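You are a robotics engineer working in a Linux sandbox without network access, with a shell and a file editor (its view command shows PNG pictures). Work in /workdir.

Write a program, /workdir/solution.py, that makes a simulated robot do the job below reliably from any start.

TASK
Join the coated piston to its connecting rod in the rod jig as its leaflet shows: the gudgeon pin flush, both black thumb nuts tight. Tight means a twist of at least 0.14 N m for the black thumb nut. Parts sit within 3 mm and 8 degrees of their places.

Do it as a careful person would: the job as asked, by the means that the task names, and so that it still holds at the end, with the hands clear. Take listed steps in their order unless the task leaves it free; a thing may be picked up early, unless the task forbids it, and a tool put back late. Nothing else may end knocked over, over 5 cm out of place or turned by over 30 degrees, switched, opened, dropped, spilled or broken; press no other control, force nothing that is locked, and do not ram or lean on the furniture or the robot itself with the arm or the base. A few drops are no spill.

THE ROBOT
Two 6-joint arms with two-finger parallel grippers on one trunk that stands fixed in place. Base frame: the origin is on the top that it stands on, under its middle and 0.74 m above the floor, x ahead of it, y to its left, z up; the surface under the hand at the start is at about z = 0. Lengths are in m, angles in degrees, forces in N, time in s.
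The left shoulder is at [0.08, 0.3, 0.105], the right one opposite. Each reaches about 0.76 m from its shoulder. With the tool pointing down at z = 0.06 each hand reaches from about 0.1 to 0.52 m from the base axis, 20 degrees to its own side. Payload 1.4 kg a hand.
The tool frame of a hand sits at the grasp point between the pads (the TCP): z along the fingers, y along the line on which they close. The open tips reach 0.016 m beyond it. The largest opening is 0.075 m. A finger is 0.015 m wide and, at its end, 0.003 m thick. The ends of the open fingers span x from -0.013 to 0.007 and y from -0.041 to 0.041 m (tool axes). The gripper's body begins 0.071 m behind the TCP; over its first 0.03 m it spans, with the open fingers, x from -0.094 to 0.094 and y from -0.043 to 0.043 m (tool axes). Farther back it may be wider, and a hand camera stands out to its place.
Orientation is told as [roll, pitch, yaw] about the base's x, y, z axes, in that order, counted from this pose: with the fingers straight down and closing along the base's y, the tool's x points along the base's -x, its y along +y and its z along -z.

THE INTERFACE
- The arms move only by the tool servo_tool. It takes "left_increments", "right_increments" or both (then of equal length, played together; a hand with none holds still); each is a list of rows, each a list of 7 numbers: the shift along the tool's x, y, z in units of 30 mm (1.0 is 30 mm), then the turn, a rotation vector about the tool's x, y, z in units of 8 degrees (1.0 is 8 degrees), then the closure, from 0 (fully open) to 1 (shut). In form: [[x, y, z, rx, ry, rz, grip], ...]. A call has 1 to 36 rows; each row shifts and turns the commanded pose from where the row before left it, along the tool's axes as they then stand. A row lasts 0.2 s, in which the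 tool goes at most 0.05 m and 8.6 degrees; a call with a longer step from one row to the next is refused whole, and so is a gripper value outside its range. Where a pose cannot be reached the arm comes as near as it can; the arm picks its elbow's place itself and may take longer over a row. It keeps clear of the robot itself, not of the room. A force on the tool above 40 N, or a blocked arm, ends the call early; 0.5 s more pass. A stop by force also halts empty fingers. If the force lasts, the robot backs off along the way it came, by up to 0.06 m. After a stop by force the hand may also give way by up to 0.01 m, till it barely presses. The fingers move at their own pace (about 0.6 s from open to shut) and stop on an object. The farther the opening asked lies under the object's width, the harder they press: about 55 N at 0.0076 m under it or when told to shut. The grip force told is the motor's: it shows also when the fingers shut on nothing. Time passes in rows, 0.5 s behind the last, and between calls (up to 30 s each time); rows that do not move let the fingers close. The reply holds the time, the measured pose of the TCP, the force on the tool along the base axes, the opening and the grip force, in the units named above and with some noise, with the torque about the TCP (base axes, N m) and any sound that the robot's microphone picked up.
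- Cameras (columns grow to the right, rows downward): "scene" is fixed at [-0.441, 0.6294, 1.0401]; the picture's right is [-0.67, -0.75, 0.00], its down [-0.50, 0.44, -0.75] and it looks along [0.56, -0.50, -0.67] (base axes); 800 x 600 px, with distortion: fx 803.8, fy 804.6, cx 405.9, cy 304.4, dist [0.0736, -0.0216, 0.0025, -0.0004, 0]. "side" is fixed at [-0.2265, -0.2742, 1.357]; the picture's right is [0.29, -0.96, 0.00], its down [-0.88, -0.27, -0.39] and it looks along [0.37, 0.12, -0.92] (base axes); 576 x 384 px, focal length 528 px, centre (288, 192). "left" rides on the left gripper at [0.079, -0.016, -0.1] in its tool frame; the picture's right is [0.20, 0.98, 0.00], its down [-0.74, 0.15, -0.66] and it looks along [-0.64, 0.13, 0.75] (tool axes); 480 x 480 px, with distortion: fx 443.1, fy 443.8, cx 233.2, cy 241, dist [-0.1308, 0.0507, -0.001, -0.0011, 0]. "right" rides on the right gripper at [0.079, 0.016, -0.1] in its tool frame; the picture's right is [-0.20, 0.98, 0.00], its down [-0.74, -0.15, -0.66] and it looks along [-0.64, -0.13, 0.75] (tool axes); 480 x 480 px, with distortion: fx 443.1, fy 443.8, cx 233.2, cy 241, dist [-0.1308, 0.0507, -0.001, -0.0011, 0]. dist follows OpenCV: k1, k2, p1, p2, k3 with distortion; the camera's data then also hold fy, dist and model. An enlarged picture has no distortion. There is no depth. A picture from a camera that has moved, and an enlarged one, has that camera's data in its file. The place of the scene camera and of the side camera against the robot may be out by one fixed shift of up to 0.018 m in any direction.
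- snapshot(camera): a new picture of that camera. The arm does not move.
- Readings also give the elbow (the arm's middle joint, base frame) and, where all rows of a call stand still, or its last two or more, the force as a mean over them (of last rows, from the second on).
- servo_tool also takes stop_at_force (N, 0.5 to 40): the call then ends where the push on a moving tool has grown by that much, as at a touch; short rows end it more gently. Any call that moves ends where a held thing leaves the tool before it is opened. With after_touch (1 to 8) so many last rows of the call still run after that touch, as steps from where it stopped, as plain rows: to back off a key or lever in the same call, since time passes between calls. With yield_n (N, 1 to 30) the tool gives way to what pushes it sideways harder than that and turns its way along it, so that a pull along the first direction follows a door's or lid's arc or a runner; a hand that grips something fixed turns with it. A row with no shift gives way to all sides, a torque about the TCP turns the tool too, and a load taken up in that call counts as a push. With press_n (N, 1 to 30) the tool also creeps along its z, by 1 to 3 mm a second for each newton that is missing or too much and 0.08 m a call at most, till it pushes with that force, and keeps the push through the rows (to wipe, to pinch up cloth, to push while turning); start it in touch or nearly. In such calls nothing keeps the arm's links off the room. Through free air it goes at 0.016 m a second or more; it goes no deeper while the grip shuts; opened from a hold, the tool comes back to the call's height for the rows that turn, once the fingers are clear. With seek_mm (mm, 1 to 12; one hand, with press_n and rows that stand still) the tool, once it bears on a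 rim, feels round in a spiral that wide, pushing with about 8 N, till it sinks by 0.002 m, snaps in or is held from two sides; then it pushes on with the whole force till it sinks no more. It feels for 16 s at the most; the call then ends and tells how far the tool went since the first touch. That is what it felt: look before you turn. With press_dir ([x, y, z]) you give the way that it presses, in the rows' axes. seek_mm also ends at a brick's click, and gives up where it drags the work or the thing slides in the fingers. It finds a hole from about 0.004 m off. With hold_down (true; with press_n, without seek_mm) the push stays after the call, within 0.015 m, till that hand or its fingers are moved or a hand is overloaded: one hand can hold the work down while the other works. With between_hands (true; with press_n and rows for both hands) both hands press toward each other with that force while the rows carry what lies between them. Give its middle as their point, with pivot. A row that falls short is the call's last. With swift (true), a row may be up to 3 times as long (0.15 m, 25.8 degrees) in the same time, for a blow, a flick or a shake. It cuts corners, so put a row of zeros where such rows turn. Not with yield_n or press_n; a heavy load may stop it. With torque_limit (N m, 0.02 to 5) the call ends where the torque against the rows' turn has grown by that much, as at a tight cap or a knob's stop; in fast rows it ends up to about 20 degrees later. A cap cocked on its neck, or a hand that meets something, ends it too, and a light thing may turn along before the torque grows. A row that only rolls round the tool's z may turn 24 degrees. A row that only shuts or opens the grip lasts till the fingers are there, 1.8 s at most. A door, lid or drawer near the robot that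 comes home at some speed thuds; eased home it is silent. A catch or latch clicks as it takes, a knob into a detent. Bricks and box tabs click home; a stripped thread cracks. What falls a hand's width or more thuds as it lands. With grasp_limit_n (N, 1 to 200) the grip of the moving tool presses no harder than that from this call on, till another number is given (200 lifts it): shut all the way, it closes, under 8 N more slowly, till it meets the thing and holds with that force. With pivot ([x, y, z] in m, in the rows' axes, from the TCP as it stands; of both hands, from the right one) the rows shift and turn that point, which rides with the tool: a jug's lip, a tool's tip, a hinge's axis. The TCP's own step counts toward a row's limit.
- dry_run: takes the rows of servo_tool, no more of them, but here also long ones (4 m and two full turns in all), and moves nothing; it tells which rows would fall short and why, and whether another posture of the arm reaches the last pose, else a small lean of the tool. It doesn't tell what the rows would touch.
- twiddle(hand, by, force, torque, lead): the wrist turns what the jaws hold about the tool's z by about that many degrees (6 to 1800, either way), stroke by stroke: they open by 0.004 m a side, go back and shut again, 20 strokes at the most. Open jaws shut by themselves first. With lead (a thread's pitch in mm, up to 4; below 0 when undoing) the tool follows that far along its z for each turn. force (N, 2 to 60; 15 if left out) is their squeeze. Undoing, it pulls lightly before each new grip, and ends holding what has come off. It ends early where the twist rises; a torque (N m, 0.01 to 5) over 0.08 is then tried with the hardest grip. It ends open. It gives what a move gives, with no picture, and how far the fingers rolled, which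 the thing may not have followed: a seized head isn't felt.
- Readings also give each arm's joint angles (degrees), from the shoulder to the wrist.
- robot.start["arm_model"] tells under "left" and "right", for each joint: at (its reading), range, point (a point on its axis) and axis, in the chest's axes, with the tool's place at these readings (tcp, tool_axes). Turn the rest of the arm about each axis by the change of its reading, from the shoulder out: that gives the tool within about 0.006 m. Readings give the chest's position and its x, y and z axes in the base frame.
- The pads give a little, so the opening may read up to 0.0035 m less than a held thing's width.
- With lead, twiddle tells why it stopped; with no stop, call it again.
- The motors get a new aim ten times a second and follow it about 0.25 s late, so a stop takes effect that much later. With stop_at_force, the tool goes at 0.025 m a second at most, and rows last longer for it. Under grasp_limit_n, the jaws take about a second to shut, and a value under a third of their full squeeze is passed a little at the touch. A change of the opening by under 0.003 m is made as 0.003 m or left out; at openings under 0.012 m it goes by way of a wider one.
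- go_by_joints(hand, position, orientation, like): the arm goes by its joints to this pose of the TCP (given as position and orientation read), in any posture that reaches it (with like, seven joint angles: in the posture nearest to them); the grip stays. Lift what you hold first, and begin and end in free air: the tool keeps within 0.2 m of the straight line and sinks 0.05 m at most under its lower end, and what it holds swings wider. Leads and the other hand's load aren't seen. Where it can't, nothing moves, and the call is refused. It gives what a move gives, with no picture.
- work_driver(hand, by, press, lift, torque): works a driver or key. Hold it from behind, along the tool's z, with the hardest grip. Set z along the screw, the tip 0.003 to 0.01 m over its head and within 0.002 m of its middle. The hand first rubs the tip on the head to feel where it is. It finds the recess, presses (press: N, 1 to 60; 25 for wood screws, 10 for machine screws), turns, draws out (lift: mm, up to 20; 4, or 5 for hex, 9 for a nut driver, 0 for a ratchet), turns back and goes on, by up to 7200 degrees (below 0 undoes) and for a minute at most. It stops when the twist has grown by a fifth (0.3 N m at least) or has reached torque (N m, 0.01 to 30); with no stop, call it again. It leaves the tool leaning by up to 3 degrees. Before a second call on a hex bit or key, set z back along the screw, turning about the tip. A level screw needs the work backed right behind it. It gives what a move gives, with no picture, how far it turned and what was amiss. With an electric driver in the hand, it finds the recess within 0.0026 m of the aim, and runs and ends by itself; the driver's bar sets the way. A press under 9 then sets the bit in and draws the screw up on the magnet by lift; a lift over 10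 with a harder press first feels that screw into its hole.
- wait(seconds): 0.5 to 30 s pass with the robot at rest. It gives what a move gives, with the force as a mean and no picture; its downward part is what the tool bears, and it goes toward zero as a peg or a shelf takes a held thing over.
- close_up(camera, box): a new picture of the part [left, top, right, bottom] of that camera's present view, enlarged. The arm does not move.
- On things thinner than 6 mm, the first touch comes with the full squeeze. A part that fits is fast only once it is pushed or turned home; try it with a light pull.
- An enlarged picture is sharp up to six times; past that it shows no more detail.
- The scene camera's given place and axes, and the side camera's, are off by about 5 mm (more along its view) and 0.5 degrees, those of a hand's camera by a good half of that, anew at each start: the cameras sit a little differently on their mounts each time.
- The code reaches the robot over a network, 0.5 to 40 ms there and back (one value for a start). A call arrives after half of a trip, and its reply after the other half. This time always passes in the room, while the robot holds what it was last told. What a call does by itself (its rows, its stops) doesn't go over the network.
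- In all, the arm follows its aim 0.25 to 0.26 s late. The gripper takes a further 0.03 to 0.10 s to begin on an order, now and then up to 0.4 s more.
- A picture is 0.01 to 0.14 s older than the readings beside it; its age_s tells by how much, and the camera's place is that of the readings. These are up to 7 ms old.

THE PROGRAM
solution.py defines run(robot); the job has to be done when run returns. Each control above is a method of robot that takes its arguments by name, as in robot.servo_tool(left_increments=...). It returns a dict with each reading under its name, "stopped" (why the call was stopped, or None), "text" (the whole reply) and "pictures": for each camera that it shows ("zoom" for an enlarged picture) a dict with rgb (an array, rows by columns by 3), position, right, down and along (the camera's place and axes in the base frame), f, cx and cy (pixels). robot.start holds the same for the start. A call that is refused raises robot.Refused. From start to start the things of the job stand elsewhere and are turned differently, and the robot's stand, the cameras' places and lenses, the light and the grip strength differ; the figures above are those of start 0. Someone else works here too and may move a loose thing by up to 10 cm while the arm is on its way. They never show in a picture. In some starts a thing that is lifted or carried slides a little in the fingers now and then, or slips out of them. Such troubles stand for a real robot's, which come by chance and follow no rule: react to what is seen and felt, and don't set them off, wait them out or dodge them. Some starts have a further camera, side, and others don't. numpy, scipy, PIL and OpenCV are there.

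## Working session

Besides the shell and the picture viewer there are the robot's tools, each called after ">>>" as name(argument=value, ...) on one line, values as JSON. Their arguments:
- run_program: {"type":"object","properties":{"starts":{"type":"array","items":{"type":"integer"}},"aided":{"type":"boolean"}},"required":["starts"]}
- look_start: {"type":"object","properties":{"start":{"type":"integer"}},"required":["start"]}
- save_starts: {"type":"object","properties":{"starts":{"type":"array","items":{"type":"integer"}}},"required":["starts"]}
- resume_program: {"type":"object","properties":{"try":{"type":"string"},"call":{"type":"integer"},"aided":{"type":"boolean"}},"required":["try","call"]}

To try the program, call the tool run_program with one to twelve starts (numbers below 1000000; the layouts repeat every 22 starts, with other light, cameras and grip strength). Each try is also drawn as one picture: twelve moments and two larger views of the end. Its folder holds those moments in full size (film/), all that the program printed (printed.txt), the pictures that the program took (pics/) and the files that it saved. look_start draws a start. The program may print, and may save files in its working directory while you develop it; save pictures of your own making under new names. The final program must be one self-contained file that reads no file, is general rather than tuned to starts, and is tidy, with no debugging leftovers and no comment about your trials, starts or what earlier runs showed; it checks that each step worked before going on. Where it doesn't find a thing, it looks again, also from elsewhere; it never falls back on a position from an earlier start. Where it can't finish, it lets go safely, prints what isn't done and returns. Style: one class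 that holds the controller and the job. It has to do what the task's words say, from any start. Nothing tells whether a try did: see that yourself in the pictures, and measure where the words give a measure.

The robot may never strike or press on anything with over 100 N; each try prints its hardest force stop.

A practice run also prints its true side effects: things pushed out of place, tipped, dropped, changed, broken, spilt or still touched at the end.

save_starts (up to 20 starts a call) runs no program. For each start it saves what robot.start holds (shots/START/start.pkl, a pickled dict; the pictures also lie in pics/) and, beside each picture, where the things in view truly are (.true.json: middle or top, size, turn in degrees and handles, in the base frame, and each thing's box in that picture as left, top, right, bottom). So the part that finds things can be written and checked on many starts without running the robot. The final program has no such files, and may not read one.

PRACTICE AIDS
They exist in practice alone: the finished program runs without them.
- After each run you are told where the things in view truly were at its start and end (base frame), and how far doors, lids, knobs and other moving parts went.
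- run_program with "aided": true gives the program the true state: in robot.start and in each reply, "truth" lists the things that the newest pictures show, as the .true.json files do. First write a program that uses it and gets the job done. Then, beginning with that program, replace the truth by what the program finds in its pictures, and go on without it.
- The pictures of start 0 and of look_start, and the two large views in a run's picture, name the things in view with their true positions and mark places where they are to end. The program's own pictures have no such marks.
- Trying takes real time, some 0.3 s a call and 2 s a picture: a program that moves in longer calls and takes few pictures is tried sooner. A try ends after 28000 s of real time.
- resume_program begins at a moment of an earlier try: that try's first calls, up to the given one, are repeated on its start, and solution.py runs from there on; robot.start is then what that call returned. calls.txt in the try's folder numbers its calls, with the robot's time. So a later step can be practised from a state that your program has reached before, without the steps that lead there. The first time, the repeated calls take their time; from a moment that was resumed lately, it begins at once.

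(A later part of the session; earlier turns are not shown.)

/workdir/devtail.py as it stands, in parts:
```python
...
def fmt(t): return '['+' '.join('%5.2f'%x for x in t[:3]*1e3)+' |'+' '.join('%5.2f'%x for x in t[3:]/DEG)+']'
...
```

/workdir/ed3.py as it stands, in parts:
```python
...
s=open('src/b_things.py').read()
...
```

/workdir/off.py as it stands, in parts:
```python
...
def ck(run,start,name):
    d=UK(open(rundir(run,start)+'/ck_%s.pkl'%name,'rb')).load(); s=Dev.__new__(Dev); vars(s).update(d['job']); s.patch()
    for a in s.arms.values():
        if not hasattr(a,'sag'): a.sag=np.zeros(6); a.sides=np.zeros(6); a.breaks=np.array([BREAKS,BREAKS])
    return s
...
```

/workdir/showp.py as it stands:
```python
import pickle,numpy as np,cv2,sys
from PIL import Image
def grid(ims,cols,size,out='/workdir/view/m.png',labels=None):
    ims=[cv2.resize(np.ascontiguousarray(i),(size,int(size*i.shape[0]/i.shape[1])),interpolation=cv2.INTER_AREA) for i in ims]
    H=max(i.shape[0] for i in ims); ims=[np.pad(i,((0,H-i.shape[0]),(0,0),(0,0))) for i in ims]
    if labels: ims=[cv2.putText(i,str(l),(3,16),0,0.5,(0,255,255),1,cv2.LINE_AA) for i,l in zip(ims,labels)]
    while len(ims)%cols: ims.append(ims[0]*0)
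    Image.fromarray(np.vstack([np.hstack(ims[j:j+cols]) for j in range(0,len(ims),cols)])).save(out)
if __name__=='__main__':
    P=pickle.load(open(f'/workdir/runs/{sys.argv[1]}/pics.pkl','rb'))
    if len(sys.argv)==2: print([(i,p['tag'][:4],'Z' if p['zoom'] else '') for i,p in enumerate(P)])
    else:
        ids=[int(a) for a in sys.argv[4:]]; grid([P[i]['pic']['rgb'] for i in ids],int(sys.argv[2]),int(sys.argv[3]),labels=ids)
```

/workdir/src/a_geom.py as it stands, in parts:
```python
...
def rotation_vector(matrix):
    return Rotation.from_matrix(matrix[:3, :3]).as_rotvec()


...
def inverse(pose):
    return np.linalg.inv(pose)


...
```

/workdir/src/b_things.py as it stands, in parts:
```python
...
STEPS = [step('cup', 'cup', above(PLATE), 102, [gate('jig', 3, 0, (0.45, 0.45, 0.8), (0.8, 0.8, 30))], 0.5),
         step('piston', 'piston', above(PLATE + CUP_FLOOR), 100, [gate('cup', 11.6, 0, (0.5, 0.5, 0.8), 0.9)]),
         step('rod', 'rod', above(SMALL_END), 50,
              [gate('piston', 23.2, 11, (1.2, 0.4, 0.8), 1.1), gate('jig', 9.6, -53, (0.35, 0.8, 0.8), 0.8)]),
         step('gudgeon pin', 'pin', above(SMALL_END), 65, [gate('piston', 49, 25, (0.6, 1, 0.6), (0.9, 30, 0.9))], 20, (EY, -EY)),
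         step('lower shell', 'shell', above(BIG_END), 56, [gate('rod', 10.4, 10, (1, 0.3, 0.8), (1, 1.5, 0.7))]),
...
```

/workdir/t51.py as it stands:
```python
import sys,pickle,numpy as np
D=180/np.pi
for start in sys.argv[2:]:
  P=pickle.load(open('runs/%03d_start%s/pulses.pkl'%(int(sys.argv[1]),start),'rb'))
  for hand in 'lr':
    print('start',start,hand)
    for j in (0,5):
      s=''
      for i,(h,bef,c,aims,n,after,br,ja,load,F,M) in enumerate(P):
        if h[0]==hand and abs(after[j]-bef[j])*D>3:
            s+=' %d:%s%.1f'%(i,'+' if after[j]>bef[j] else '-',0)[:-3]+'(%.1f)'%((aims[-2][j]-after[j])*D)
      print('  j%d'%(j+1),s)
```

```bash
cd /workdir && for s in 1 3 4; do echo == $s; grep -A200 "PICK pin" runs/024_start$s/log.txt | cut -c1-150 | grep -v "^  #.* r " | tail -32; done
```

```text
== 1
  grip right 0.0 -> 15.1 37.0
 watcher True az 35 el 32 d 291
  #182 l [-5.27 61.99 -2.42 | 0.11  0.93  1.48]  jig 62/450 6.1 cup 79/106 0.4 pis 66/355 6.2 rod 70/50 1.8 pin 79/111 12.1
  settle True 2 5.9 -> [ 0.11 -0.15 -0.54 |-0.15  1.57 -0.32] F [-0.2, -4.8, -2.0]
  #184 l [ 0.08 61.93  0.70 | 0.12 -1.68  0.51]  jig 65/432 0.8 cup 79/99 0.7 pis 67/369 0.5 rod 73/75 2.5 pin 78/123 3.7
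  #186 l [-0.19 54.54 -2.58 |-0.45 -0.47 -0.04]  jig 64/431 0.3 cup 78/92 1.5 pis 66/357 0.4 rod 65/119 2.2 pin 73/105 2.3
  settle True 4 2.8 -> [-0.02  0.19  0.56 | 0.54  0.61  0.08] F [-2.3, -1.6, -2.7]
  #188 l [-0.02 53.54 -0.64 |-0.40 -0.54 -0.06]  jig 63/451 0.7 cup 79/100 0.6 pis 65/362 0.4 rod 66/134 0.8 pin 73/88 0.8
 watcher True az 47 el 36 d 293
  #190 l [ 0.55 54.13  0.08 |-0.12 -0.66 -0.15]  jig 60/545 4.1 cup 78/105 1.6 pis 65/415 1.6 rod 63/110 0.4 pin 64/107 7.3
 thread piston 49.0
  settle True 15 3.7 -> [-0.09  0.27  0.53 | 0.13  1.19  0.20] F [0.7, 0.8, 0.3]
  #192 l [ 0.25 50.11 -0.40 |-0.10 -1.56 -0.26]  jig 65/541 0.4 cup 46/97 0.8 pis 42/409 2.5 rod 44/103 0.7 pin 64/108 1.4
  settle True 1 3.6 -> [ 0.37 -0.63  0.01 | 0.71  1.26  0.39] F [-0.5, 0.6, -1.3]
  #194 l [-1.03 47.19 -0.02 |-0.44 -1.49  0.58]  jig 61/552 0.2 cup 55/103 2.0 pis 42/406 0.9 rod 59/135 2.1 pin 58/107 2.2
 through
  settle False 8 4.2 -> [ 0.59 -1.42  0.66 | 0.52  2.17 -0.07] F [-1.7, -2.5, -1.9]
  #196 l [-0.16 43.54 -0.38 |-0.42 -2.16  0.02]  jig 61/543 0.2 cup 77/106 1.0 pis 64/405 3.1 rod 61/167 3.4 pin 52/83 2.2
  settle True 2 4.2 -> [ 0.30 -1.06 -0.05 | 0.93  1.78  0.16] F [-2.3, -1.6, -2.6]
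  #198 l [-0.29 40.79 -0.38 |-0.91 -1.72 -0.90]  jig 63/557 0.1 cup 77/106 0.8 pis 62/422 1.4 rod 60/185 1.4 pin 50/72 1.2
  settle True 2 4.2 -> [ 0.10 -0.61  0.48 | 0.98  0.19  0.58] F [-1.3, 1.5, -2.0]
  #200 l [ 0.10 37.46 -0.34 |-0.96 -0.23 -1.25]  jig 61/519 0.5 cup 76/104 0.4 pis 65/437 2.0 rod 57/202 0.7 pin 54/57 1.1
  settle True 3 4.1 -> [ 0.39  0.03  0.79 | 0.91 -1.22  0.66] F [-0.1, 4.3, -1.1]
  #202 l [-0.38 35.34 -0.55 |-1.05  1.12 -1.13]  jig 61/512 0.2 cup 76/104 0.4 pis 64/452 2.3 rod 56/211 2.2 pin 47/44 1.3
  settle True 3 4.2 -> [ 0.75  0.20  0.75 | 0.54 -2.05  0.45] F [-1.0, -0.5, -2.4]
  #204 l [-0.04 31.46 -0.44 |-0.53  2.07 -0.49]  jig 56/535 0.4 cup 74/107 0.7 pis 65/464 1.1 rod 52/244 2.2 pin 49/43 2.6
  settle False 8 4.2 -> [-0.27 -2.24  0.83 |-0.02 -1.89  0.56] F [-0.4, 0.8, -2.9]
  #206 l [ 0.11 29.26 -0.65 | 0.36  1.86 -0.35]  jig 57/540 0.1 cup 74/107 0.2 pis 67/479 0.8 rod 52/259 1.4 pin 54/40 3.5
  settle False 8 4.2 -> [-0.32 -3.91  0.61 |-0.37 -1.45  0.23] F [0.4, 2.4, 0.2]
  #208 l [ 0.24 29.19 -0.63 | 0.36  1.40 -0.27]  jig 60/536 0.4 cup 73/106 1.1 pis 67/482 0.5 rod 52/264 0.8
TROUBLE the pin was lost from sight
CHECKPOINT fail call 693 t 848.5 cpu 99
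== 3
  grip right 0.0 -> 15.4 37.1
 watcher True az 177 el 3 d 281
  #150 l [-1.09 -68.85 -1.45 |-1.29  0.01 -0.92]  jig 60/305 7.9 cup 70/30 2.1 pis 43/97 3.2 pin 67/200 5.4
  #152 l [ 2.56 -57.69  1.07 |-0.33 -1.10 -0.05]  jig 59/431 0.4 cup 59/38 1.2 pis 47/123 1.6 pin 64/202 0.5
  settle True 3 4.9 -> [ 0.08 -0.35 -0.61 | 0.21  0.45 -0.23] F [-0.6, -1.6, -1.9]
  #154 l [-0.34 -53.54  0.28 |-0.25 -0.40  0.33]  jig 58/436 0.3 cup 63/37 0.4 pis 47/118 1.1 pin 66/199 0.4
 watcher True az 176 el 27 d 295
  #156 l [-0.48 -53.25  0.53 |-0.28 -0.66  0.31]  jig 69/299 2.8 cup 69/40 3.9 pis 64/194 4.8 pin 66/188 6.4
 thread piston 49.0
  settle True 4 2.9 -> [ 0.04  0.03 -0.44 |-0.26  0.18  0.03] F [-2.8, -0.2, -1.4]
  #158 l [-0.30 -50.35  0.32 | 0.14 -0.32  0.15]  jig 70/321 0.1 cup 68/42 1.5 pis 60/198 0.1 pin 68/171 0.5
  settle True 1 3.8 -> [ 0.73  0.13 -0.05 |-0.04  0.14 -0.14] F [-0.8, -1.4, -1.0]
  #160 l [-0.88 -46.97  0.11 |-0.10 -0.17  0.28]  jig 69/342 0.2 cup 70/41 0.7 pis 63/180 0.5 rod 74/23 2.0 pin 71/116 3.0
 through
  settle True 1 4.1 -> [ 0.46 -0.87 -0.43 | 0.16  0.28 -0.35] F [2.5, -0.5, -0.2]
  #162 l [-0.45 -42.00  0.01 |-0.28 -0.30  0.29]  jig 69/352 0.2 cup 65/47 0.3 pis 62/178 0.3 pin 67/91 1.5
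  settle True 1 4.0 -> [ 0.66  0.24  0.35 |-0.93 -0.08 -0.52] F [-0.9, -1.3, -1.6]
  #164 l [-0.33 -38.77 -0.03 | 0.97  0.02  0.52]  jig 64/380 0.7 cup 70/47 2.1 pis 64/179 0.5 pin 72/73 0.9
  settle True 1 4.1 -> [ 0.17  0.76 -0.24 |-0.97 -0.18 -0.41] F [-0.4, -1.7, -2.3]
  #166 l [-0.42 -35.43  0.08 | 0.93  0.08  0.82]  jig 65/418 0.7 cup 63/49 1.5 pis 64/192 0.3 pin 70/65 0.9
  settle True 1 4.1 -> [ 0.25  1.37  0.02 |-0.76 -0.57 -0.18] F [-2.6, -1.6, -2.2]
  #168 l [-0.27 -32.45  0.00 | 0.73  0.64 -0.37]  jig 66/457 0.8 cup 68/56 0.5 pis 65/206 0.4 pin 69/60 1.6
  settle False 8 4.0 -> [-0.09  2.82  0.04 |-0.29 -0.25 -0.02] F [-1.3, -1.8, -2.1]
  #170 l [-0.21 -31.58 -0.13 | 0.27  0.29 -0.05]  jig 67/475 0.7 cup 68/51 0.8 pis 64/216 0.4 pin 72/56 0.5
  settle False 4 4.0 -> [-0.16  3.78 -0.07 | 0.10 -0.16 -0.05] F [-2.0, -0.7, -1.8]
  #172 l [-0.20 -31.20 -0.27 |-0.22  0.07 -0.19]  jig 66/478 0.2 cup 68/58 0.2 pis 63/214 0.5 pin 70/57 0.8
  settle False 1 4.0 -> [ 0.07  3.93  0.65 | 0.22 -0.10  0.18] F [-3.0, -1.9, -1.8]
  #174 l [-0.29 -31.14  0.16 | 0.37 -0.20  0.35]  jig 66/487 0.0 cup 63/48 1.0 pis 61/223 0.4 pin 72/53 1.3
  settle False 8 4.0 -> [ 0.09  3.08 -0.35 |-0.02  0.03 -0.05] F [1.5, -2.2, 0.6]
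  #176 l [-0.11 -30.64  0.04 |-0.04 -0.02 -0.37]  jig 65/493 0.1 cup 66/53 0.6 pis 65/228 0.3 pin 71/54 0.9
TROUBLE the gudgeon pin did not go home
CHECKPOINT fail call 528 t 712.2 cpu 80
== 4
  settle True 7 5.3 -> [ 0.35 -0.48  0.83 | 0.07 -3.25  0.49] F [-0.7, -1.5, -2.0]
  #147 l [-0.38 59.05 -0.47 |-0.05  3.06 -0.27]  jig 46/629 0.9 cup 65/31 4.5 pis 67/346 1.1 rod 61/161 1.1 pin 67/160 1.3
  settle True 3 4.4 -> [ 0.11 -0.01 -0.33 | 0.18 -2.14  0.54] F [-0.1, 0.7, -0.3]
  #149 l [ 0.50 54.60  0.43 |-0.23  2.22 -0.43]  jig 47/634 0.3 cup 58/33 0.4 pis 69/354 2.7 rod 64/195 4.2 pin 64/167 0.7
 watcher True az 69 el 13 d 311
  #151 l [ 0.48 54.58  0.48 |-0.21  2.08 -0.51]  jig 50/589 5.5 cup 69/67 1.2 pis 67/372 1.5 rod 59/159 0.9 pin 62/158 2.2
 thread piston 49.0
  settle True 9 4.2 -> [-0.31 -0.02 -0.69 | 0.03 -2.78  0.26] F [-1.4, -1.0, -1.5]
  #153 l [-0.17 51.03  0.65 | 0.06  2.68 -0.18]  jig 49/574 1.0 cup 67/71 1.4 pis 66/386 0.2 rod 60/158 1.1 pin 61/155 0.3
  settle True 5 4.7 -> [-0.20 -0.95  0.40 |-0.08 -3.82  0.64] F [-0.7, -0.1, -2.1]
  #155 l [ 0.27 47.57 -0.27 |-0.15  3.85 -0.11]  jig 48/577 0.4 cup 65/73 1.7 pis 69/358 0.2 rod 60/157 1.7 pin 60/159 1.9
 through
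  settle True 8 4.5 -> [ 0.71 -0.54  0.32 | 0.49 -3.91  0.10] F [0.2, 0.6, -2.0]
  #157 l [-0.70 43.88 -0.08 |-0.81  3.97 -0.39]  jig 49/578 0.9 cup 69/121 1.2 pis 65/349 0.4 rod 60/165 1.4 pin 60/149 0.7
  settle True 2 4.6 -> [ 0.17 -1.13  0.68 | 0.73 -4.53  0.68] F [-0.1, 0.0, -1.7]
  #159 l [-0.67 41.33 -0.42 |-0.93  4.55 -0.87]  jig 48/593 0.4 cup 68/119 0.8 pis 67/329 0.5 rod 60/163 1.6 pin 62/127 0.5
  settle True 4 4.8 -> [ 0.18 -0.33  0.85 | 0.79 -6.58  0.54] F [0.4, 2.0, -2.2]
  #161 l [-0.19 37.90 -0.50 |-1.09  6.48 -0.58]  jig 48/586 0.4 cup 65/121 0.2 pis 65/311 0.2 rod 57/165 0.5 pin 63/126 2.7
  settle True 1 5.3 -> [-0.09  0.25  0.80 | 0.59 -7.12  1.08] F [-0.6, -1.1, -3.1]
  #163 l [ 0.37 33.66 -0.22 |-1.10  7.06 -0.80]  jig 53/578 0.0 cup 69/117 0.5 pis 66/305 1.1 rod 56/171 1.1 pin 64/129 1.3
  settle True 6 5.5 -> [-0.70 -1.02  0.33 | 0.60 -8.92  0.62] F [-2.1, -1.5, -1.4]
  #165 l [ 0.55 31.18 -0.05 |-0.74  8.82 -0.38]  jig 56/572 0.2 cup 66/134 1.0 pis 67/305 0.6 rod 53/142 0.7 pin 67/130 1.4
  settle False 8 6.2 -> [-0.90 -2.86  0.20 | 0.28 -10.02  0.53] F [-1.4, -0.1, -2.5]
  #167 l [ 0.65 30.81 -0.05 |-0.62  9.89 -0.57]  jig 56/581 0.1 cup 65/135 1.2 pis 68/309 0.3 rod 58/125 2.3 pin 64/139 1.0
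  settle False 8 6.6 -> [-1.03 -3.45  0.21 |-0.00 -10.89  0.39] F [-0.9, 1.3, -1.6]
  #169 l [ 0.81 30.45 -0.12 |-0.36 10.95  0.31]  jig 55/582 0.1 cup 64/143 1.5 pis 67/305 0.2 rod 54/127 2.0 pin 64/138 1.0
  settle False 8 7.0 -> [-0.80 -3.82  0.15 | 0.04 -10.90 -0.20] F [-0.9, -0.6, -1.7]
  #171 l [ 0.88 30.31 -0.11 |-0.36 10.90  0.52]  jig 56/609 0.3 cup 61/152 0.2 pis 65/313 0.5 rod 56/122 1.8 pin 62/141 0.6
  settle False 8 7.0 -> [-0.95 -3.90  0.12 |-0.18 -10.76 -0.55] F [0.6, 2.2, -1.6]
  #173 l [ 0.78 30.14 -0.09 |-0.16 10.69  0.39]  jig 57/604 0.0 cup 66/146 0.5 pis 69/307 0.2 rod 59/118 0.6 pin 62/145 0.4
TROUBLE the gudgeon pin did not go home
CHECKPOINT fail call 582 t 789.8 cpu 83
```

```bash
cd /workdir && sed -i "s/s+=' %d:%s%.1f'%(i,'+' if after\[j\]>bef\[j\] else '-',0)\[:-3\]+/s+=' %d:%s'%(i,'+' if after[j]>bef[j] else '-')+/" t51.py && python t51.py 24 0 1 | cut -c1-420; cat > t52.py <<'EOF'
import sys
from off import *
for start in sys.argv[3:]:
    j=ck(int(sys.argv[1]),int(start),sys.argv[2])
    print('start',start)
    for p in j.parts:
        if p.pose is None: continue
        L=inverse(j.jig.pose)@p.pose
        if np.hypot(*L[:2,3])<.07 and L[2,3]>.008:
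            st=[s[0] for s in STEPS if s[0].kind==p.kind][0]
            print('  %-7s'%p.kind,fmt(np.r_[L[:3,3]-st.place[:3,3],rotation_vector(L@inverse(st.place))]))
EOF
python t52.py 24 fail 0 1 3 4; cat off.py | head -40
```

```text
start 0 l
  j1  2:-(-0.2) 3:-(-0.7) 4:+(0.3) 5:+(0.5) 6:-(-0.4) 7:+(0.6) 8:-(-1.3) 9:+(0.2) 50:-(-0.3) 78:+(1.2) 96:-(-0.3) 104:-(-0.3) 189:-(0.1) 231:+(0.5) 232:+(0.7) 242:-(-0.2) 267:+(0.3)
  j6  2:-(-0.7) 3:+(0.1) 4:+(0.2) 5:-(-0.6) 6:+(0.6) 7:+(0.9) 9:-(-0.8) 10:-(-1.3) 11:+(1.0) 50:+(0.9) 57:-(-0.8) 78:-(0.2) 96:-(-0.1) 104:+(1.0) 173:+(0.8) 189:+(-0.6) 232:+(0.7) 242:-(-1.0) 267:-(-0.8)
start 0 r
  j1  12:+(0.1) 13:+(0.7) 14:-(-0.2) 15:-(0.1) 16:+(0.4) 17:-(-0.4) 18:-(0.5) 19:+(0.4) 20:-(0.0) 21:+(0.5) 22:-(-0.0) 23:+(0.5) 24:+(0.3) 25:-(0.7) 26:-(-0.2) 27:-(0.1) 28:+(0.1) 29:-(-0.6) 31:+(0.1) 49:-(-0.3) 80:+(0.2) 95:-(-0.5) 171:-(0.0) 190:+(1.0) 199:-(-0.1) 210:-(0.3) 213:+(0.6) 234:+(0.1) 235:-(-0.3) 241:-(0.2)
  j6  12:+(0.6) 13:-(-0.3) 15:+(0.8) 16:-(-0.8) 17:+(0.6) 18:-(-0.3) 19:+(0.8) 20:+(0.4) 21:-(-0.6) 22:+(1.1) 23:+(0.9) 24:-(-0.6) 25:-(1.1) 26:+(0.9) 27:+(1.1) 28:-(-1.1) 29:+(0.6) 31:-(-0.9) 49:+(0.7) 80:-(-0.9) 95:+(0.5) 171:-(-0.5) 190:+(1.0) 199:-(-0.4) 210:+(1.9) 213:-(-0.4) 234:-(-1.1) 241:+(1.4)
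start 1 l
  j1  2:-(-0.6) 3:-(0.0) 4:+(0.4) 5:+(0.7) 6:-(-0.3) 7:+(0.8) 8:-(-0.1) 9:-(-0.6) 10:+(0.6) 11:+(0.3) 37:-(-0.3) 46:-(-0.2) 204:-(-0.5) 205:+(0.5) 210:-(-0.3) 266:-(-0.3) 269:+(0.1) 287:-(0.4) 372:+(0.3) 373:+(0.1) 421:-(-0.5) 429:+(0.2)
  j6  2:-(-1.2) 3:+(2.5) 5:-(-0.3) 6:+(1.0) 7:-(-0.2) 8:-(-0.6) 9:+(0.5) 10:+(1.4) 37:+(1.0) 46:-(-0.6) 204:-(0.2) 205:+(0.9) 210:-(-0.7) 266:-(-0.7) 269:+(0.7) 287:+(0.6) 421:-(-1.0) 429:+(0.5)
start 1 r
  j1  12:+(0.4) 13:+(0.6) 14:-(-0.2) 15:+(0.5) 16:-(-0.4) 17:-(-0.4) 18:+(-0.4) 19:+(0.1) 21:+(0.2) 36:-(-0.3) 202:-(-0.2) 267:+(0.3) 288:+(-0.3) 301:-(-0.3) 340:-(0.0) 344:+(0.4) 420:+(-0.2)
  j6  12:+(0.9) 13:-(-0.3) 15:+(1.0) 16:+(0.6) 17:-(-1.0) 19:-(-0.9) 21:-(-0.8) 36:+(0.9) 131:-(-0.8) 202:-(-0.7) 211:+(0.6) 219:-(-0.4) 267:+(0.8) 288:+(0.7) 301:+(0.8) 340:+(1.3) 344:-(-0.5) 375:-(-0.8) 420:+(-1.1)
start 0
  cup     [ 0.27  0.06  0.22 | 0.01  0.04 -0.17]
  piston  [ 0.53 -0.41 -0.49 |-0.13  0.21 -0.23]
  rod     [-0.69 -0.28 -0.97 |-0.08  1.33 -0.62]
  pin     [-1.13 -55.26 -1.93 | 0.39 -6.10 -0.36]
start 1
  cup     [ 0.23 -0.26  0.44 | 0.05  0.01  0.07]
  piston  [-0.02 -0.62 -0.88 |-0.00  0.14  0.78]
  rod     [-0.29 -0.48 -1.15 |-0.12  0.99 -0.07]
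  pin     [ 0.01 28.58 -1.36 | 0.35  1.54  0.51]
start 3
  cup     [-0.34  0.66  0.49 |-0.16 -0.01  0.30]
  piston  [-0.24  0.97 -0.62 |-0.42 -0.08  0.76]
  rod     [-0.46  0.49 -0.79 | 0.05 -0.61  0.39]
  pin     [-0.15 -29.45 -0.34 |-0.46 -0.10  0.38]
start 4
  cup     [-0.01  0.06  0.59 | 0.18  0.15 -0.36]
  piston  [ 0.87 -1.23 -0.22 | 0.02  0.07 -0.74]
  rod     [ 1.48 -1.28 -0.74 |-0.59 -2.28 -0.26]
  pin     [ 1.89 28.88 -0.35 |-0.06 10.77 -0.34]
# offline access to a checkpoint: from off import *; j=ck(14,0,'survey')
import sys; sys.path.insert(0,'/workdir')
from solution import *
from showp import grid
import solution
solution.LOG=sys.stdout
def rundir(run,start): return glob.glob('/workdir/runs/%03d_start%d*'%(run,start))[0] if not glob.glob('/workdir/runs/%03d_start%d'%(run,start)) else '/workdir/runs/%03d_start%d'%(run,start)
def ck(run,start,name):
    d=UK(open(rundir(run,start)+'/ck_%s.pkl'%name,'rb')).load(); s=Dev.__new__(Dev); vars(s).update(d['job']); s.patch()
    for a in s.arms.values():
        if not hasattr(a,'sag'): a.sag=np.zeros(6); a.sides=np.zeros(6); a.breaks=np.array([BREAKS,BREAKS])
    return s
def getview(run,start,n):
    d=UK(open(rundir(run,start)+'/v/%03d.pkl'%n,'rb')).load(); v=Record(**d); v.rgb=cv2.imdecode(d['png'],1); v.tones=cv2.GaussianBlur(np.log(v.rgb.astype(np.float32)+25),(0,0),.8); v.responses={}; return v
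def draw(v,plain=False,spacing=7):
    img=v.rgb.copy()
    if not plain:
        B=[(sh,v.pose@T) for k,r,s,sh,T in v.drawn]
        for (k,r,s,sh,T),b in zip(v.drawn,B):
            P,A=visible_edges(v,[b],[x for x in v.things if not(x[0] is sh and np.linalg.norm(x[1][:3,3]-b[1][:3,3])<.01 and angle_between(x[1][:3,2],b[1][:3,2])<90)],spacing)
            for u,w in project(v,P): cv2.circle(img,(int(u*16),int(w*16)),12,(0,255,0) if r else (255,0,0),-1,cv2.LINE_AA,4)
    return img
if __name__=='__main__':
    a=sys.argv; plain='-p' in a; a=[x for x in a if x!='-p']; run,cols,size=map(int,a[1:4]); ims=[];lab=[]
    for x in a[4:]:
        st,ns=x.split(':')
        for n in ns.split(','): ims.append(draw(getview(run,int(st),int(n)),plain)); lab.append('%s:%s'%(st,n))
    grid(ims,cols,size,labels=lab)
```

```bash
cd /workdir && cat src/g_look.py
```

```text
    # ------------------------------------------------------------ looking

    def find_mount(self, hand):
        """Where a hand's camera truly sits on the tool, from how it sees the fingers."""
        view, tool = make_view(self.robot.start['pictures'][hand]), read_tool(self.robot.start, hand)
        *fingers, palm = hand_bodies(tool, self.arms[hand].opening)
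        fits = [fit([view], fingers, [palm], view.pose, spread([3, 3, 5], 0.12), (22, 14, 8, 5, 3, 3),
                    view.pose @ frame((0, 0, depth)) @ inverse(view.pose), 4) for depth in (-0.004, 0, 0.004)]
        return inverse(max(fits, key=lambda each: each.score).move @ tool) @ view.pose

    def picture(self, camera, around=None, size=None):
        """A view from a camera, whole or enlarged to a size round a point."""
        self.loosen()
        if around is None:
            view = make_view(self.robot.snapshot(camera=camera)['pictures'][camera])
            self.wood.setdefault(camera, wood_hue(view))
            self.lenses[camera] = Record(camera=camera, pose=view.pose, focal=view.focal, centre=view.centre, size=view.size)
        else:
            whole = self.lenses[camera]
            self.place_view(whole)
            half = np.clip(size * pixels_per_metre(whole, around) / 2, whole.size[0] / 12, whole.size[1] / 2 - 1)
            middle = np.clip(project(whole, around), half, whole.size - 1 - half)
            box = np.r_[middle - half, middle + half].round().astype(int).tolist()
            view = make_view(self.robot.close_up(camera=camera, box=box)['pictures']['zoom'])
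        view.camera = camera
        self.place_view(view)
        return view

    def place_view(self, view):
        """Gives a new view its camera's true pose, as far as it is known, and what of the robot may hide things."""
        view.screens = self.trunk() + [(shape, pose) for hand in HANDS for shape, pose in self.bodies(hand)
                                       if shape is not CAMERA_BODY.get(view.camera)]
        if view.camera in HANDS:
            view.pose = self.tool(view.camera) @ self.arms[view.camera].mount

    # ------------------------------------------------------------ one Kalman filter for the arms, cameras and parts

    def allot(self, spreads):
        """Makes room in the covariance for some further errors."""
        start = len(self.doubt)
        self.doubt = block_diag(self.doubt, np.diag(np.square(spreads)))
        return slice(start, len(self.doubt))

    def tool_effects(self, hand, point):
        """How a point of a hand moves and turns for each of the errors."""
        arm, effects = self.arms[hand], np.zeros((6, len(self.doubt)))
        joints = joint_effects(arm.base, self.joints(hand), point)
        effects[:, arm.slot] = np.c_[joints, joints, np.eye(6, 3), np.zeros((6, 6))]
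        return effects

    def camera_effects(self, hand, point):
        effects = self.tool_effects(hand, point)
        effects[:, self.arms[hand].slot][:, MOUNT] = twist_effects(self.tool(hand), point)
        return effects

    def thing_effects(self, thing, point):
        effects = np.zeros((6, len(self.doubt)))
        for hand, arm in self.arms.items():
            if arm.load is thing:
                effects = self.tool_effects(hand, point)
        effects[:, thing.slot] = twist_effects(thing.pose, point)
        return effects

    def fade(self, slot, kept, spreads):
        """Forgets a share of what was learnt about some errors, which have these spreads when nothing is known."""
        self.doubt[:, slot] *= kept
        self.doubt[slot] = (self.doubt[slot].T * kept).T
        self.doubt[slot, slot] += np.diag((1 - kept ** 2) * np.square(spreads))

    def loosen(self):
        """Forgets what was learnt about the joints' play, as far as they have moved since."""
        for arm in self.arms.values():
            moved, kept = np.abs(arm.read - arm.sighted), np.ones(len(ARM_DOUBT))
            if moved.max() > 0.1 * DEG:
                kept[PLAY] = np.exp(-(moved + 0.3 * moved.max()) / (6 * DEG) - 0.02)
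                self.fade(arm.slot, kept, ARM_DOUBT)
                arm.errors, arm.sighted = arm.errors * kept, arm.read
        self.note(self.readings)

    def jostle(self, part, kept):
        """Allows for a part that is in place having moved within its play."""
        place = self.jig.pose @ part.place
        part.pose = place @ twist_pose(kept * pose_twist(inverse(place) @ part.pose))
        self.fade(part.slot, kept, KINDS[part.kind].play)

    def unsettle(self, part, millimetres, degrees, axes=None, anew=False):
        """Allows for a part having moved by about so much, along and about some axes through its middle."""
        middle = carry(part.pose, part.shape.middle)
        moves = np.linalg.solve(twist_effects(part.pose, middle), twist_effects(frame(middle, axes), middle))
        moves = moves * spread(millimetres, degrees)
        if anew:
            self.doubt[part.slot] = self.doubt[:, part.slot] = 0
        self.doubt[part.slot, part.slot] += moves @ moves.T

    def correct(self, change):
        for part in self.parts:
            if part.pose is not None:
                part.pose = part.pose @ twist_pose(change[part.slot])
        for thing, hand in product([self.jig, *self.parts], HANDS):
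            thing.biases[hand].value += change[thing.biases[hand].slot]
        for hand, arm in self.arms.items():
            arm.errors = arm.errors + change[arm.slot]
            arm.base = frame(arm.errors[SHIFT]) @ ARM_BASE[hand]
            arm.mount = twist_pose(arm.errors[MOUNT]) @ arm.given_mount
            if arm.load:
                arm.hold = arm.hold @ twist_pose(change[arm.load.slot])
        self.note(self.readings)

    def sight(self, view, thing):
        """Fits a thing to a view and learns from it; tells whether it was there, or None if it could not show.

        A fit has a bias that stays while the thing is seen from the same side. A part that is not yet in place and
        not quite where it should be is taken to have slid, if it fits well nearby."""
        middle, screens = carry(thing.pose, thing.shape.middle), self.things(thing)
        count = len(visible_edges(view, [(thing.shape, thing.pose)], screens, 4)[0])
        if count < max(25, 0.25 * min(pixels_per_metre(view, middle) * thing.shape.radius, 200)):
            return None
        bias, sight = thing.biases[view.camera], unit(view.pose[:3, 3] - middle) @ thing.pose[:3, :3]
        kept = np.exp(-angle_between(sight, bias.sight) / 20 - abs(np.log(count / bias.count)) - 0.005)
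        self.fade(bias.slot, kept, np.ones(6))
        bias.value, bias.sight, bias.count = kept * bias.value, sight, count
        effects = self.thing_effects(thing, middle) - self.camera_effects(view.camera, middle)
        slack = np.sqrt(np.diag(effects @ self.doubt @ effects.T))
        effects[:, bias.slot] = root = square_root(blur(view, [(thing.shape, thing.pose)], screens, middle, spread(3, 3)))

        def seeming():
            return frame(middle) @ twist_pose(root @ bias.value) @ frame(-middle) @ thing.pose

        prior = effects @ self.doubt @ effects.T
        result = locate(view, thing.shape, seeming(), screens, prior, np.minimum(slack, np.sqrt(np.diag(prior))), self.rng)
        if thing.place is None and (result.score < LEAST_SCORE or result.twist @ np.linalg.solve(prior, result.twist) > 25):
            wider = prior + np.diag(spread(3, 3) ** 2)
            other = locate(view, thing.shape, seeming(), screens, wider, np.sqrt(np.diag(wider)), self.rng)
            if other.score > max(LEAST_SCORE, result.score + 0.03):
                self.unsettle(thing, 3, 3)
                prior, result = wider, other
        if result.score < LEAST_SCORE - 0.04:
            return False
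        seen = inverse(view.pose) @ result.move @ seeming()
        for _ in range(3):
            self.correct(self.doubt @ effects.T @ np.linalg.solve(prior, gap_at(middle, seeming(), view.pose @ seen)))
            self.place_view(view)
        gain = self.doubt @ effects.T @ np.linalg.inv(prior)
        self.doubt = self.doubt - gain @ (prior - result.covariance) @ gain.T
        return True

    def look(self, camera, things, point, size):
        """Enlarges what lies round a point and sights the jig and some things in it; tells how that went for each."""
        view = self.picture(camera, point, size)
        self.sight(view, self.jig)
        return [self.sight(view, thing) for thing in things]

    # ------------------------------------------------------------ finding the jig and what stands round it

    def jig_in(self, view):
        """The pose of the jig in a view from afar, or None."""
        bench = silhouette(view, [(mesh(block(150, 480, -400, 150, 0, 100)), np.eye(4))]) & ~silhouette(view, view.screens)
        green = colour_maps(view, self.wood[view.camera])['green']
        poses = [frame(spot * [1, 1, 0]) @ turned(EZ, yaw)
                 for spot in blob_spots(view, green * bench, 0.05, 0.055, 4) for yaw in range(-30, 31, 10)]
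        fits = search(view, JIG, poses, [], FLAT, 0.05)
        if not fits or fits[0].score < LEAST_SCORE or fits[0].count < 120:
            return None
        return frame(ray_at_height(view, project(view, fits[0].pose[:3, 3]), 0)) @ turned(EZ, rotation_vector(fits[0].pose)[2] / DEG)

    def find_jig(self):
        for swing in (0, 35, -35):
            for hand, side in zip(HANDS, (1, -1)):
                self.travel(hand, PARKED + [side * swing * DEG, 0, 0, 0, 0, 0])
            for camera in sorted(self.robot.start['pictures'], key=lambda camera: camera in HANDS):
                view = self.picture(camera)
                self.jig.pose = self.jig_in(view)
                if self.jig.pose is not None:
                    self.room.update(furniture=(FURNITURE, self.jig.pose), leaflet=(LEAFLET_ZONE, self.jig.pose))
                    return view
        raise Trouble('the jig was not found')

    def find_leaflet(self, view):
        """Narrows the zone that the arms keep out of down to the leaflet itself, if the view shows it."""
        poses = [self.jig.pose @ frame((0.2, y, 0)) @ turned(EZ, yaw) for y in (-0.1, 0, 0.1) for yaw in range(-8, 9, 2)]
        white = colour_maps(view, self.wood[view.camera])['white']
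        covered = silhouette(view, view.screens, 4)
        fits = search(view, LEAFLET, poses, [], FLAT * [1, 1, 0.1, 0.2, 0.2, 1], 0.06, 6)
        matches = [colour_match(view, white, LEAFLET, each.pose, covered) for each in fits]
        scores = [each.score * np.sqrt(shown) * (inside - around) for each, (shown, inside, around) in zip(fits, matches)]
        best = fits[np.argmax(scores)]
        if max(scores) > 0.25 and abs(best.pose[2, 3]) < 0.015:
            self.room['leaflet'] = (LEAFLET, lowered(view, LEAFLET, best.pose))

    def find_tray(self, view):
        usual = self.jig.pose @ frame((-0.082, -0.205, 0))
        if 'tray' not in self.room and len(visible_edges(view, [(TRAY, usual)], [], 4)[0]) > 150:
            best = search(view, TRAY, [usual @ turned(EZ, yaw) for yaw in range(-6, 7, 3)], [], FLAT, 0.04)[0]
            if best.score > 0.5:
                self.room['tray'] = (TRAY, lowered(view, TRAY, best.pose))

    def park(self, hand):
        return self.travel(hand, PARKED)

    def calibrating_views(self, hand, count=5):
        """Looks at the jig from postures as unlike each other as may be, view by view."""
        options = self.viewpoints(hand, carry(self.jig.pose, JIG.middle), (0.24, 0.4), (35, 90), 5000)
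        tried, good = [], 0
        while good < count and len(tried) < 3 * count and len(options):
            if good:
                choice = np.argmax(np.linalg.norm(options[:, None] - tried, axis=2).min(1))
            else:
                choice = np.argmin(np.linalg.norm(options - np.median(options, axis=0), axis=1))
            tried.append(options[choice])
            options = np.delete(options, choice, axis=0)
            if self.travel(hand, tried[-1]):
                view = self.picture(hand)
                if self.sight(view, self.jig):
                    good += 1
                    if good > 1:
                        yield view
        if good < 3:
            raise Trouble('the %s hand could not see the jig' % hand)

    def cells_shown(self, view, cells, screens):
        """Tells for each spot of the table whether a view shows it, and all round it, sharply enough."""
        points = (cells[:, None] + [[0.03, 0, 0.01], [-0.03, 0, 0.01], [0, 0.03, 0.01], [0, -0.03, 0.01]]).reshape(-1, 3)
        seen = carry(inverse(view.pose), points)
        spots = pixels(view, seen)
        shown = ((spots > 0) & (spots < view.size)).all(1) & (np.linalg.norm(seen, axis=1) < 0.5)
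        shown &= unit(view.pose[:3, 3] - points)[:, 2] > 0.6
        shown[shown] = ~hidden(view, seen[shown], front_triangles(view, screens + [(POSTS, self.jig.pose)]))
        return shown.reshape(-1, 4).all(1)

    def scanning_views(self, hand, cells):
        """Takes views from above, one by one, till the hand has seen what it can of some spots of the table."""
        arm = self.arms[hand]
        options = np.concatenate([self.viewpoints(hand, cell, (0.25, 0.42), (50, 90), 300)[:10]
                                  for cell in cells[::len(cells) // 25 + 1]] + [np.zeros((0, 6))])
        lens, shown = Record(**vars(self.lenses[hand])), np.zeros((len(options), len(cells)), bool)
        for k, tool in enumerate(forward(arm.base, options)):
            lens.pose = tool @ arm.mount
            shown[k] = self.cells_shown(lens, cells, hand_bodies(tool, arm.opening))
        while shown.any():
            choice = np.argmax(shown.sum(1))
            shown[choice] = False
            if self.travel(hand, options[choice]):
                view = self.picture(hand)
                self.sight(view, self.jig)
                shown &= ~self.cells_shown(view, cells, view.screens)
                yield view

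    def table_cells(self):
        cells = carry(self.jig.pose, [(x, y, 0) for x in np.arange(-0.23, 0.2, 0.035) for y in np.arange(-0.32, 0.32, 0.035)])
        for centre in (ARM_BASE['left'], ARM_BASE['right'], np.eye(4)):
            cells = cells[np.linalg.norm(cells - centre[:3, 3], axis=1) > 0.1]
        return cells[cells[:, 0] > 0.06]
```

```bash
cd /workdir && for s in 5 6; do grep -A8 "PICK piston" runs/024_start$s/log.txt | cut -c1-170; done; grep -h -A12 "PICK pin" runs/024_start[134]/log.txt | cut -c1-170 | grep -v "watcher"; python off.py 24 4 400 0:166,168,169,170
```

```text
PICK piston piston right 21.6 at [235.79 -34.69   0.04] tilts [9, 10] tcp [-3.7   0.   46.71] z [ 0.17  0.   -0.98] x [-0.98  0.   -0.17] way [0. 0. 1.] cpu 26
  grip right 62.0 -> 61.2 0.1
  #59 r   !pis* 6/1053 10.4
TROUBLE the piston is not where it was
CHECKPOINT fail call 118 t 227.9 cpu 27
PICK piston piston left 20.7 at [231.59 146.91   0.41] tilts [29, 30] tcp [-4.75  0.   45.22] z [ 0.5   0.   -0.87] x [-0.87  0.   -0.5 ] way [0. 0. 1.] cpu 39
  grip left 62.0 -> 62.1 0.2
  #84 l   !pis* 15/728 39.5
TROUBLE the piston is not where it was
CHECKPOINT fail call 172 t 330.6 cpu 40
PICK pin gudgeon pin right 18.6 at [ 332.4  -269.85    8.44] tilts [4, 19] tcp [-3.52 18.    9.68] z [ 0.34  0.   -0.94] x [ 0. -1. -0.] way [0. 1. 0.] cpu 70
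  grip right 26.1 -> 25.9 0.1
  #176 r   pin 55/217 9.3
  settle True 0 1.3 -> [-0.37 -0.47  1.17 | 0.06 -0.04 -0.23] F [1.1, 0.8, 0.0]
  #177 r   pin 55/220 2.6
  settle False 20 4.9 -> [-1.43  1.11 -1.77 | 0.75 -0.25  0.17] F [-2.9, -1.5, 0.0]
  #178 r   pin 49/221 1.7
  settle False 20 3.0 -> [-0.27  0.46 -1.35 | 0.32 -0.20  0.04] F [-2.7, 0.0, 1.2]
  grip right 0.0 -> 15.1 37.0
  #179 r   !jig 29/74 2.5 pin 63/215 2.2
  #180 r [-4.74 63.08 -3.31 |-2.04  0.47 -0.37]  jig 56/213 2.7 pin 73/98 5.5
  #181 r [-4.58 63.53 -2.72 |-2.02  0.49 -0.27]  jig 68/171 0.4 rod 75/52 0.3 pin 76/105 1.0
--
PICK pin gudgeon pin right 15.5 at [ 552.61 -388.33    8.06] tilts [40, 39] tcp [ -0.   -24.62   7.89] z [ 0.    0.64 -0.77] x [-0.   -0.77 -0.64] way [-0. -1. -0.] cpu 6
  grip right 26.1 -> 26.2 0.1
  #144 r   pin 67/216 7.8
  settle True 1 3.8 -> [-0.17 -0.70 -1.47 | 0.06 -0.01  0.09] F [-0.9, -0.4, -0.4]
  #145 r   pin 69/219 2.6
  settle True 1 5.7 -> [ 0.44 -0.10 -0.30 | 0.58 -0.04  0.51] F [-1.5, 1.9, 0.6]
  #146 r   pin 72/214 1.7
  settle True 4 0.6 -> [-0.09 -0.06 -0.47 | 0.34 -0.04  0.42] F [-1.6, 1.2, -0.8]
  grip right 0.0 -> 15.4 37.1
  #147 r   pin 71/187 2.6
  #148 r [-2.17 -70.61 -0.89 |-1.26  0.37 -0.87]  jig 58/793 2.3 pin 77/189 3.3
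  #149 r [-1.48 -70.27 -0.81 |-1.19  0.14 -0.82]  jig 54/834 0.2 cup 54/35 1.8 pis 60/147 0.5 rod 70/90 0.7 pin 75/184 0.1
--
PICK pin gudgeon pin right 18.1 at [ 331.64 -292.36    8.05] tilts [4, 30] tcp [-5.15 18.    8.92] z [ 0.5   0.   -0.87] x [ 0. -1. -0.] way [0. 1. 0.] cpu 66
  grip right 26.1 -> 25.7 0.0
  #139 r   pin* 55/200 16.9
  settle True 0 1.2 -> [ 0.72  0.16 -0.95 | 0.30 -0.06 -0.20] F [-0.4, 0.8, -0.6]
  #140 r   pin 49/216 0.9
  settle True 1 2.8 -> [ 0.13  0.06 -0.66 | 0.21 -0.17 -0.07] F [-1.1, 0.4, 0.2]
  #141 r   pin 49/214 2.2
  settle False 20 1.9 -> [-0.92  0.06 -1.35 | 0.26 -0.19 -0.02] F [0.0, -0.2, -0.5]
  grip right 0.0 -> 15.2 33.7
  #142 r   pin 52/210 2.2
  #143 r [-2.54 58.26 -5.30 |-3.20  1.09 -0.69]  jig 59/177 4.3 pin 66/81 8.7
  #144 r [-2.45 59.40 -4.68 |-3.36  0.92 -0.88]  jig 72/158 0.4 pin 70/85 1.1
```

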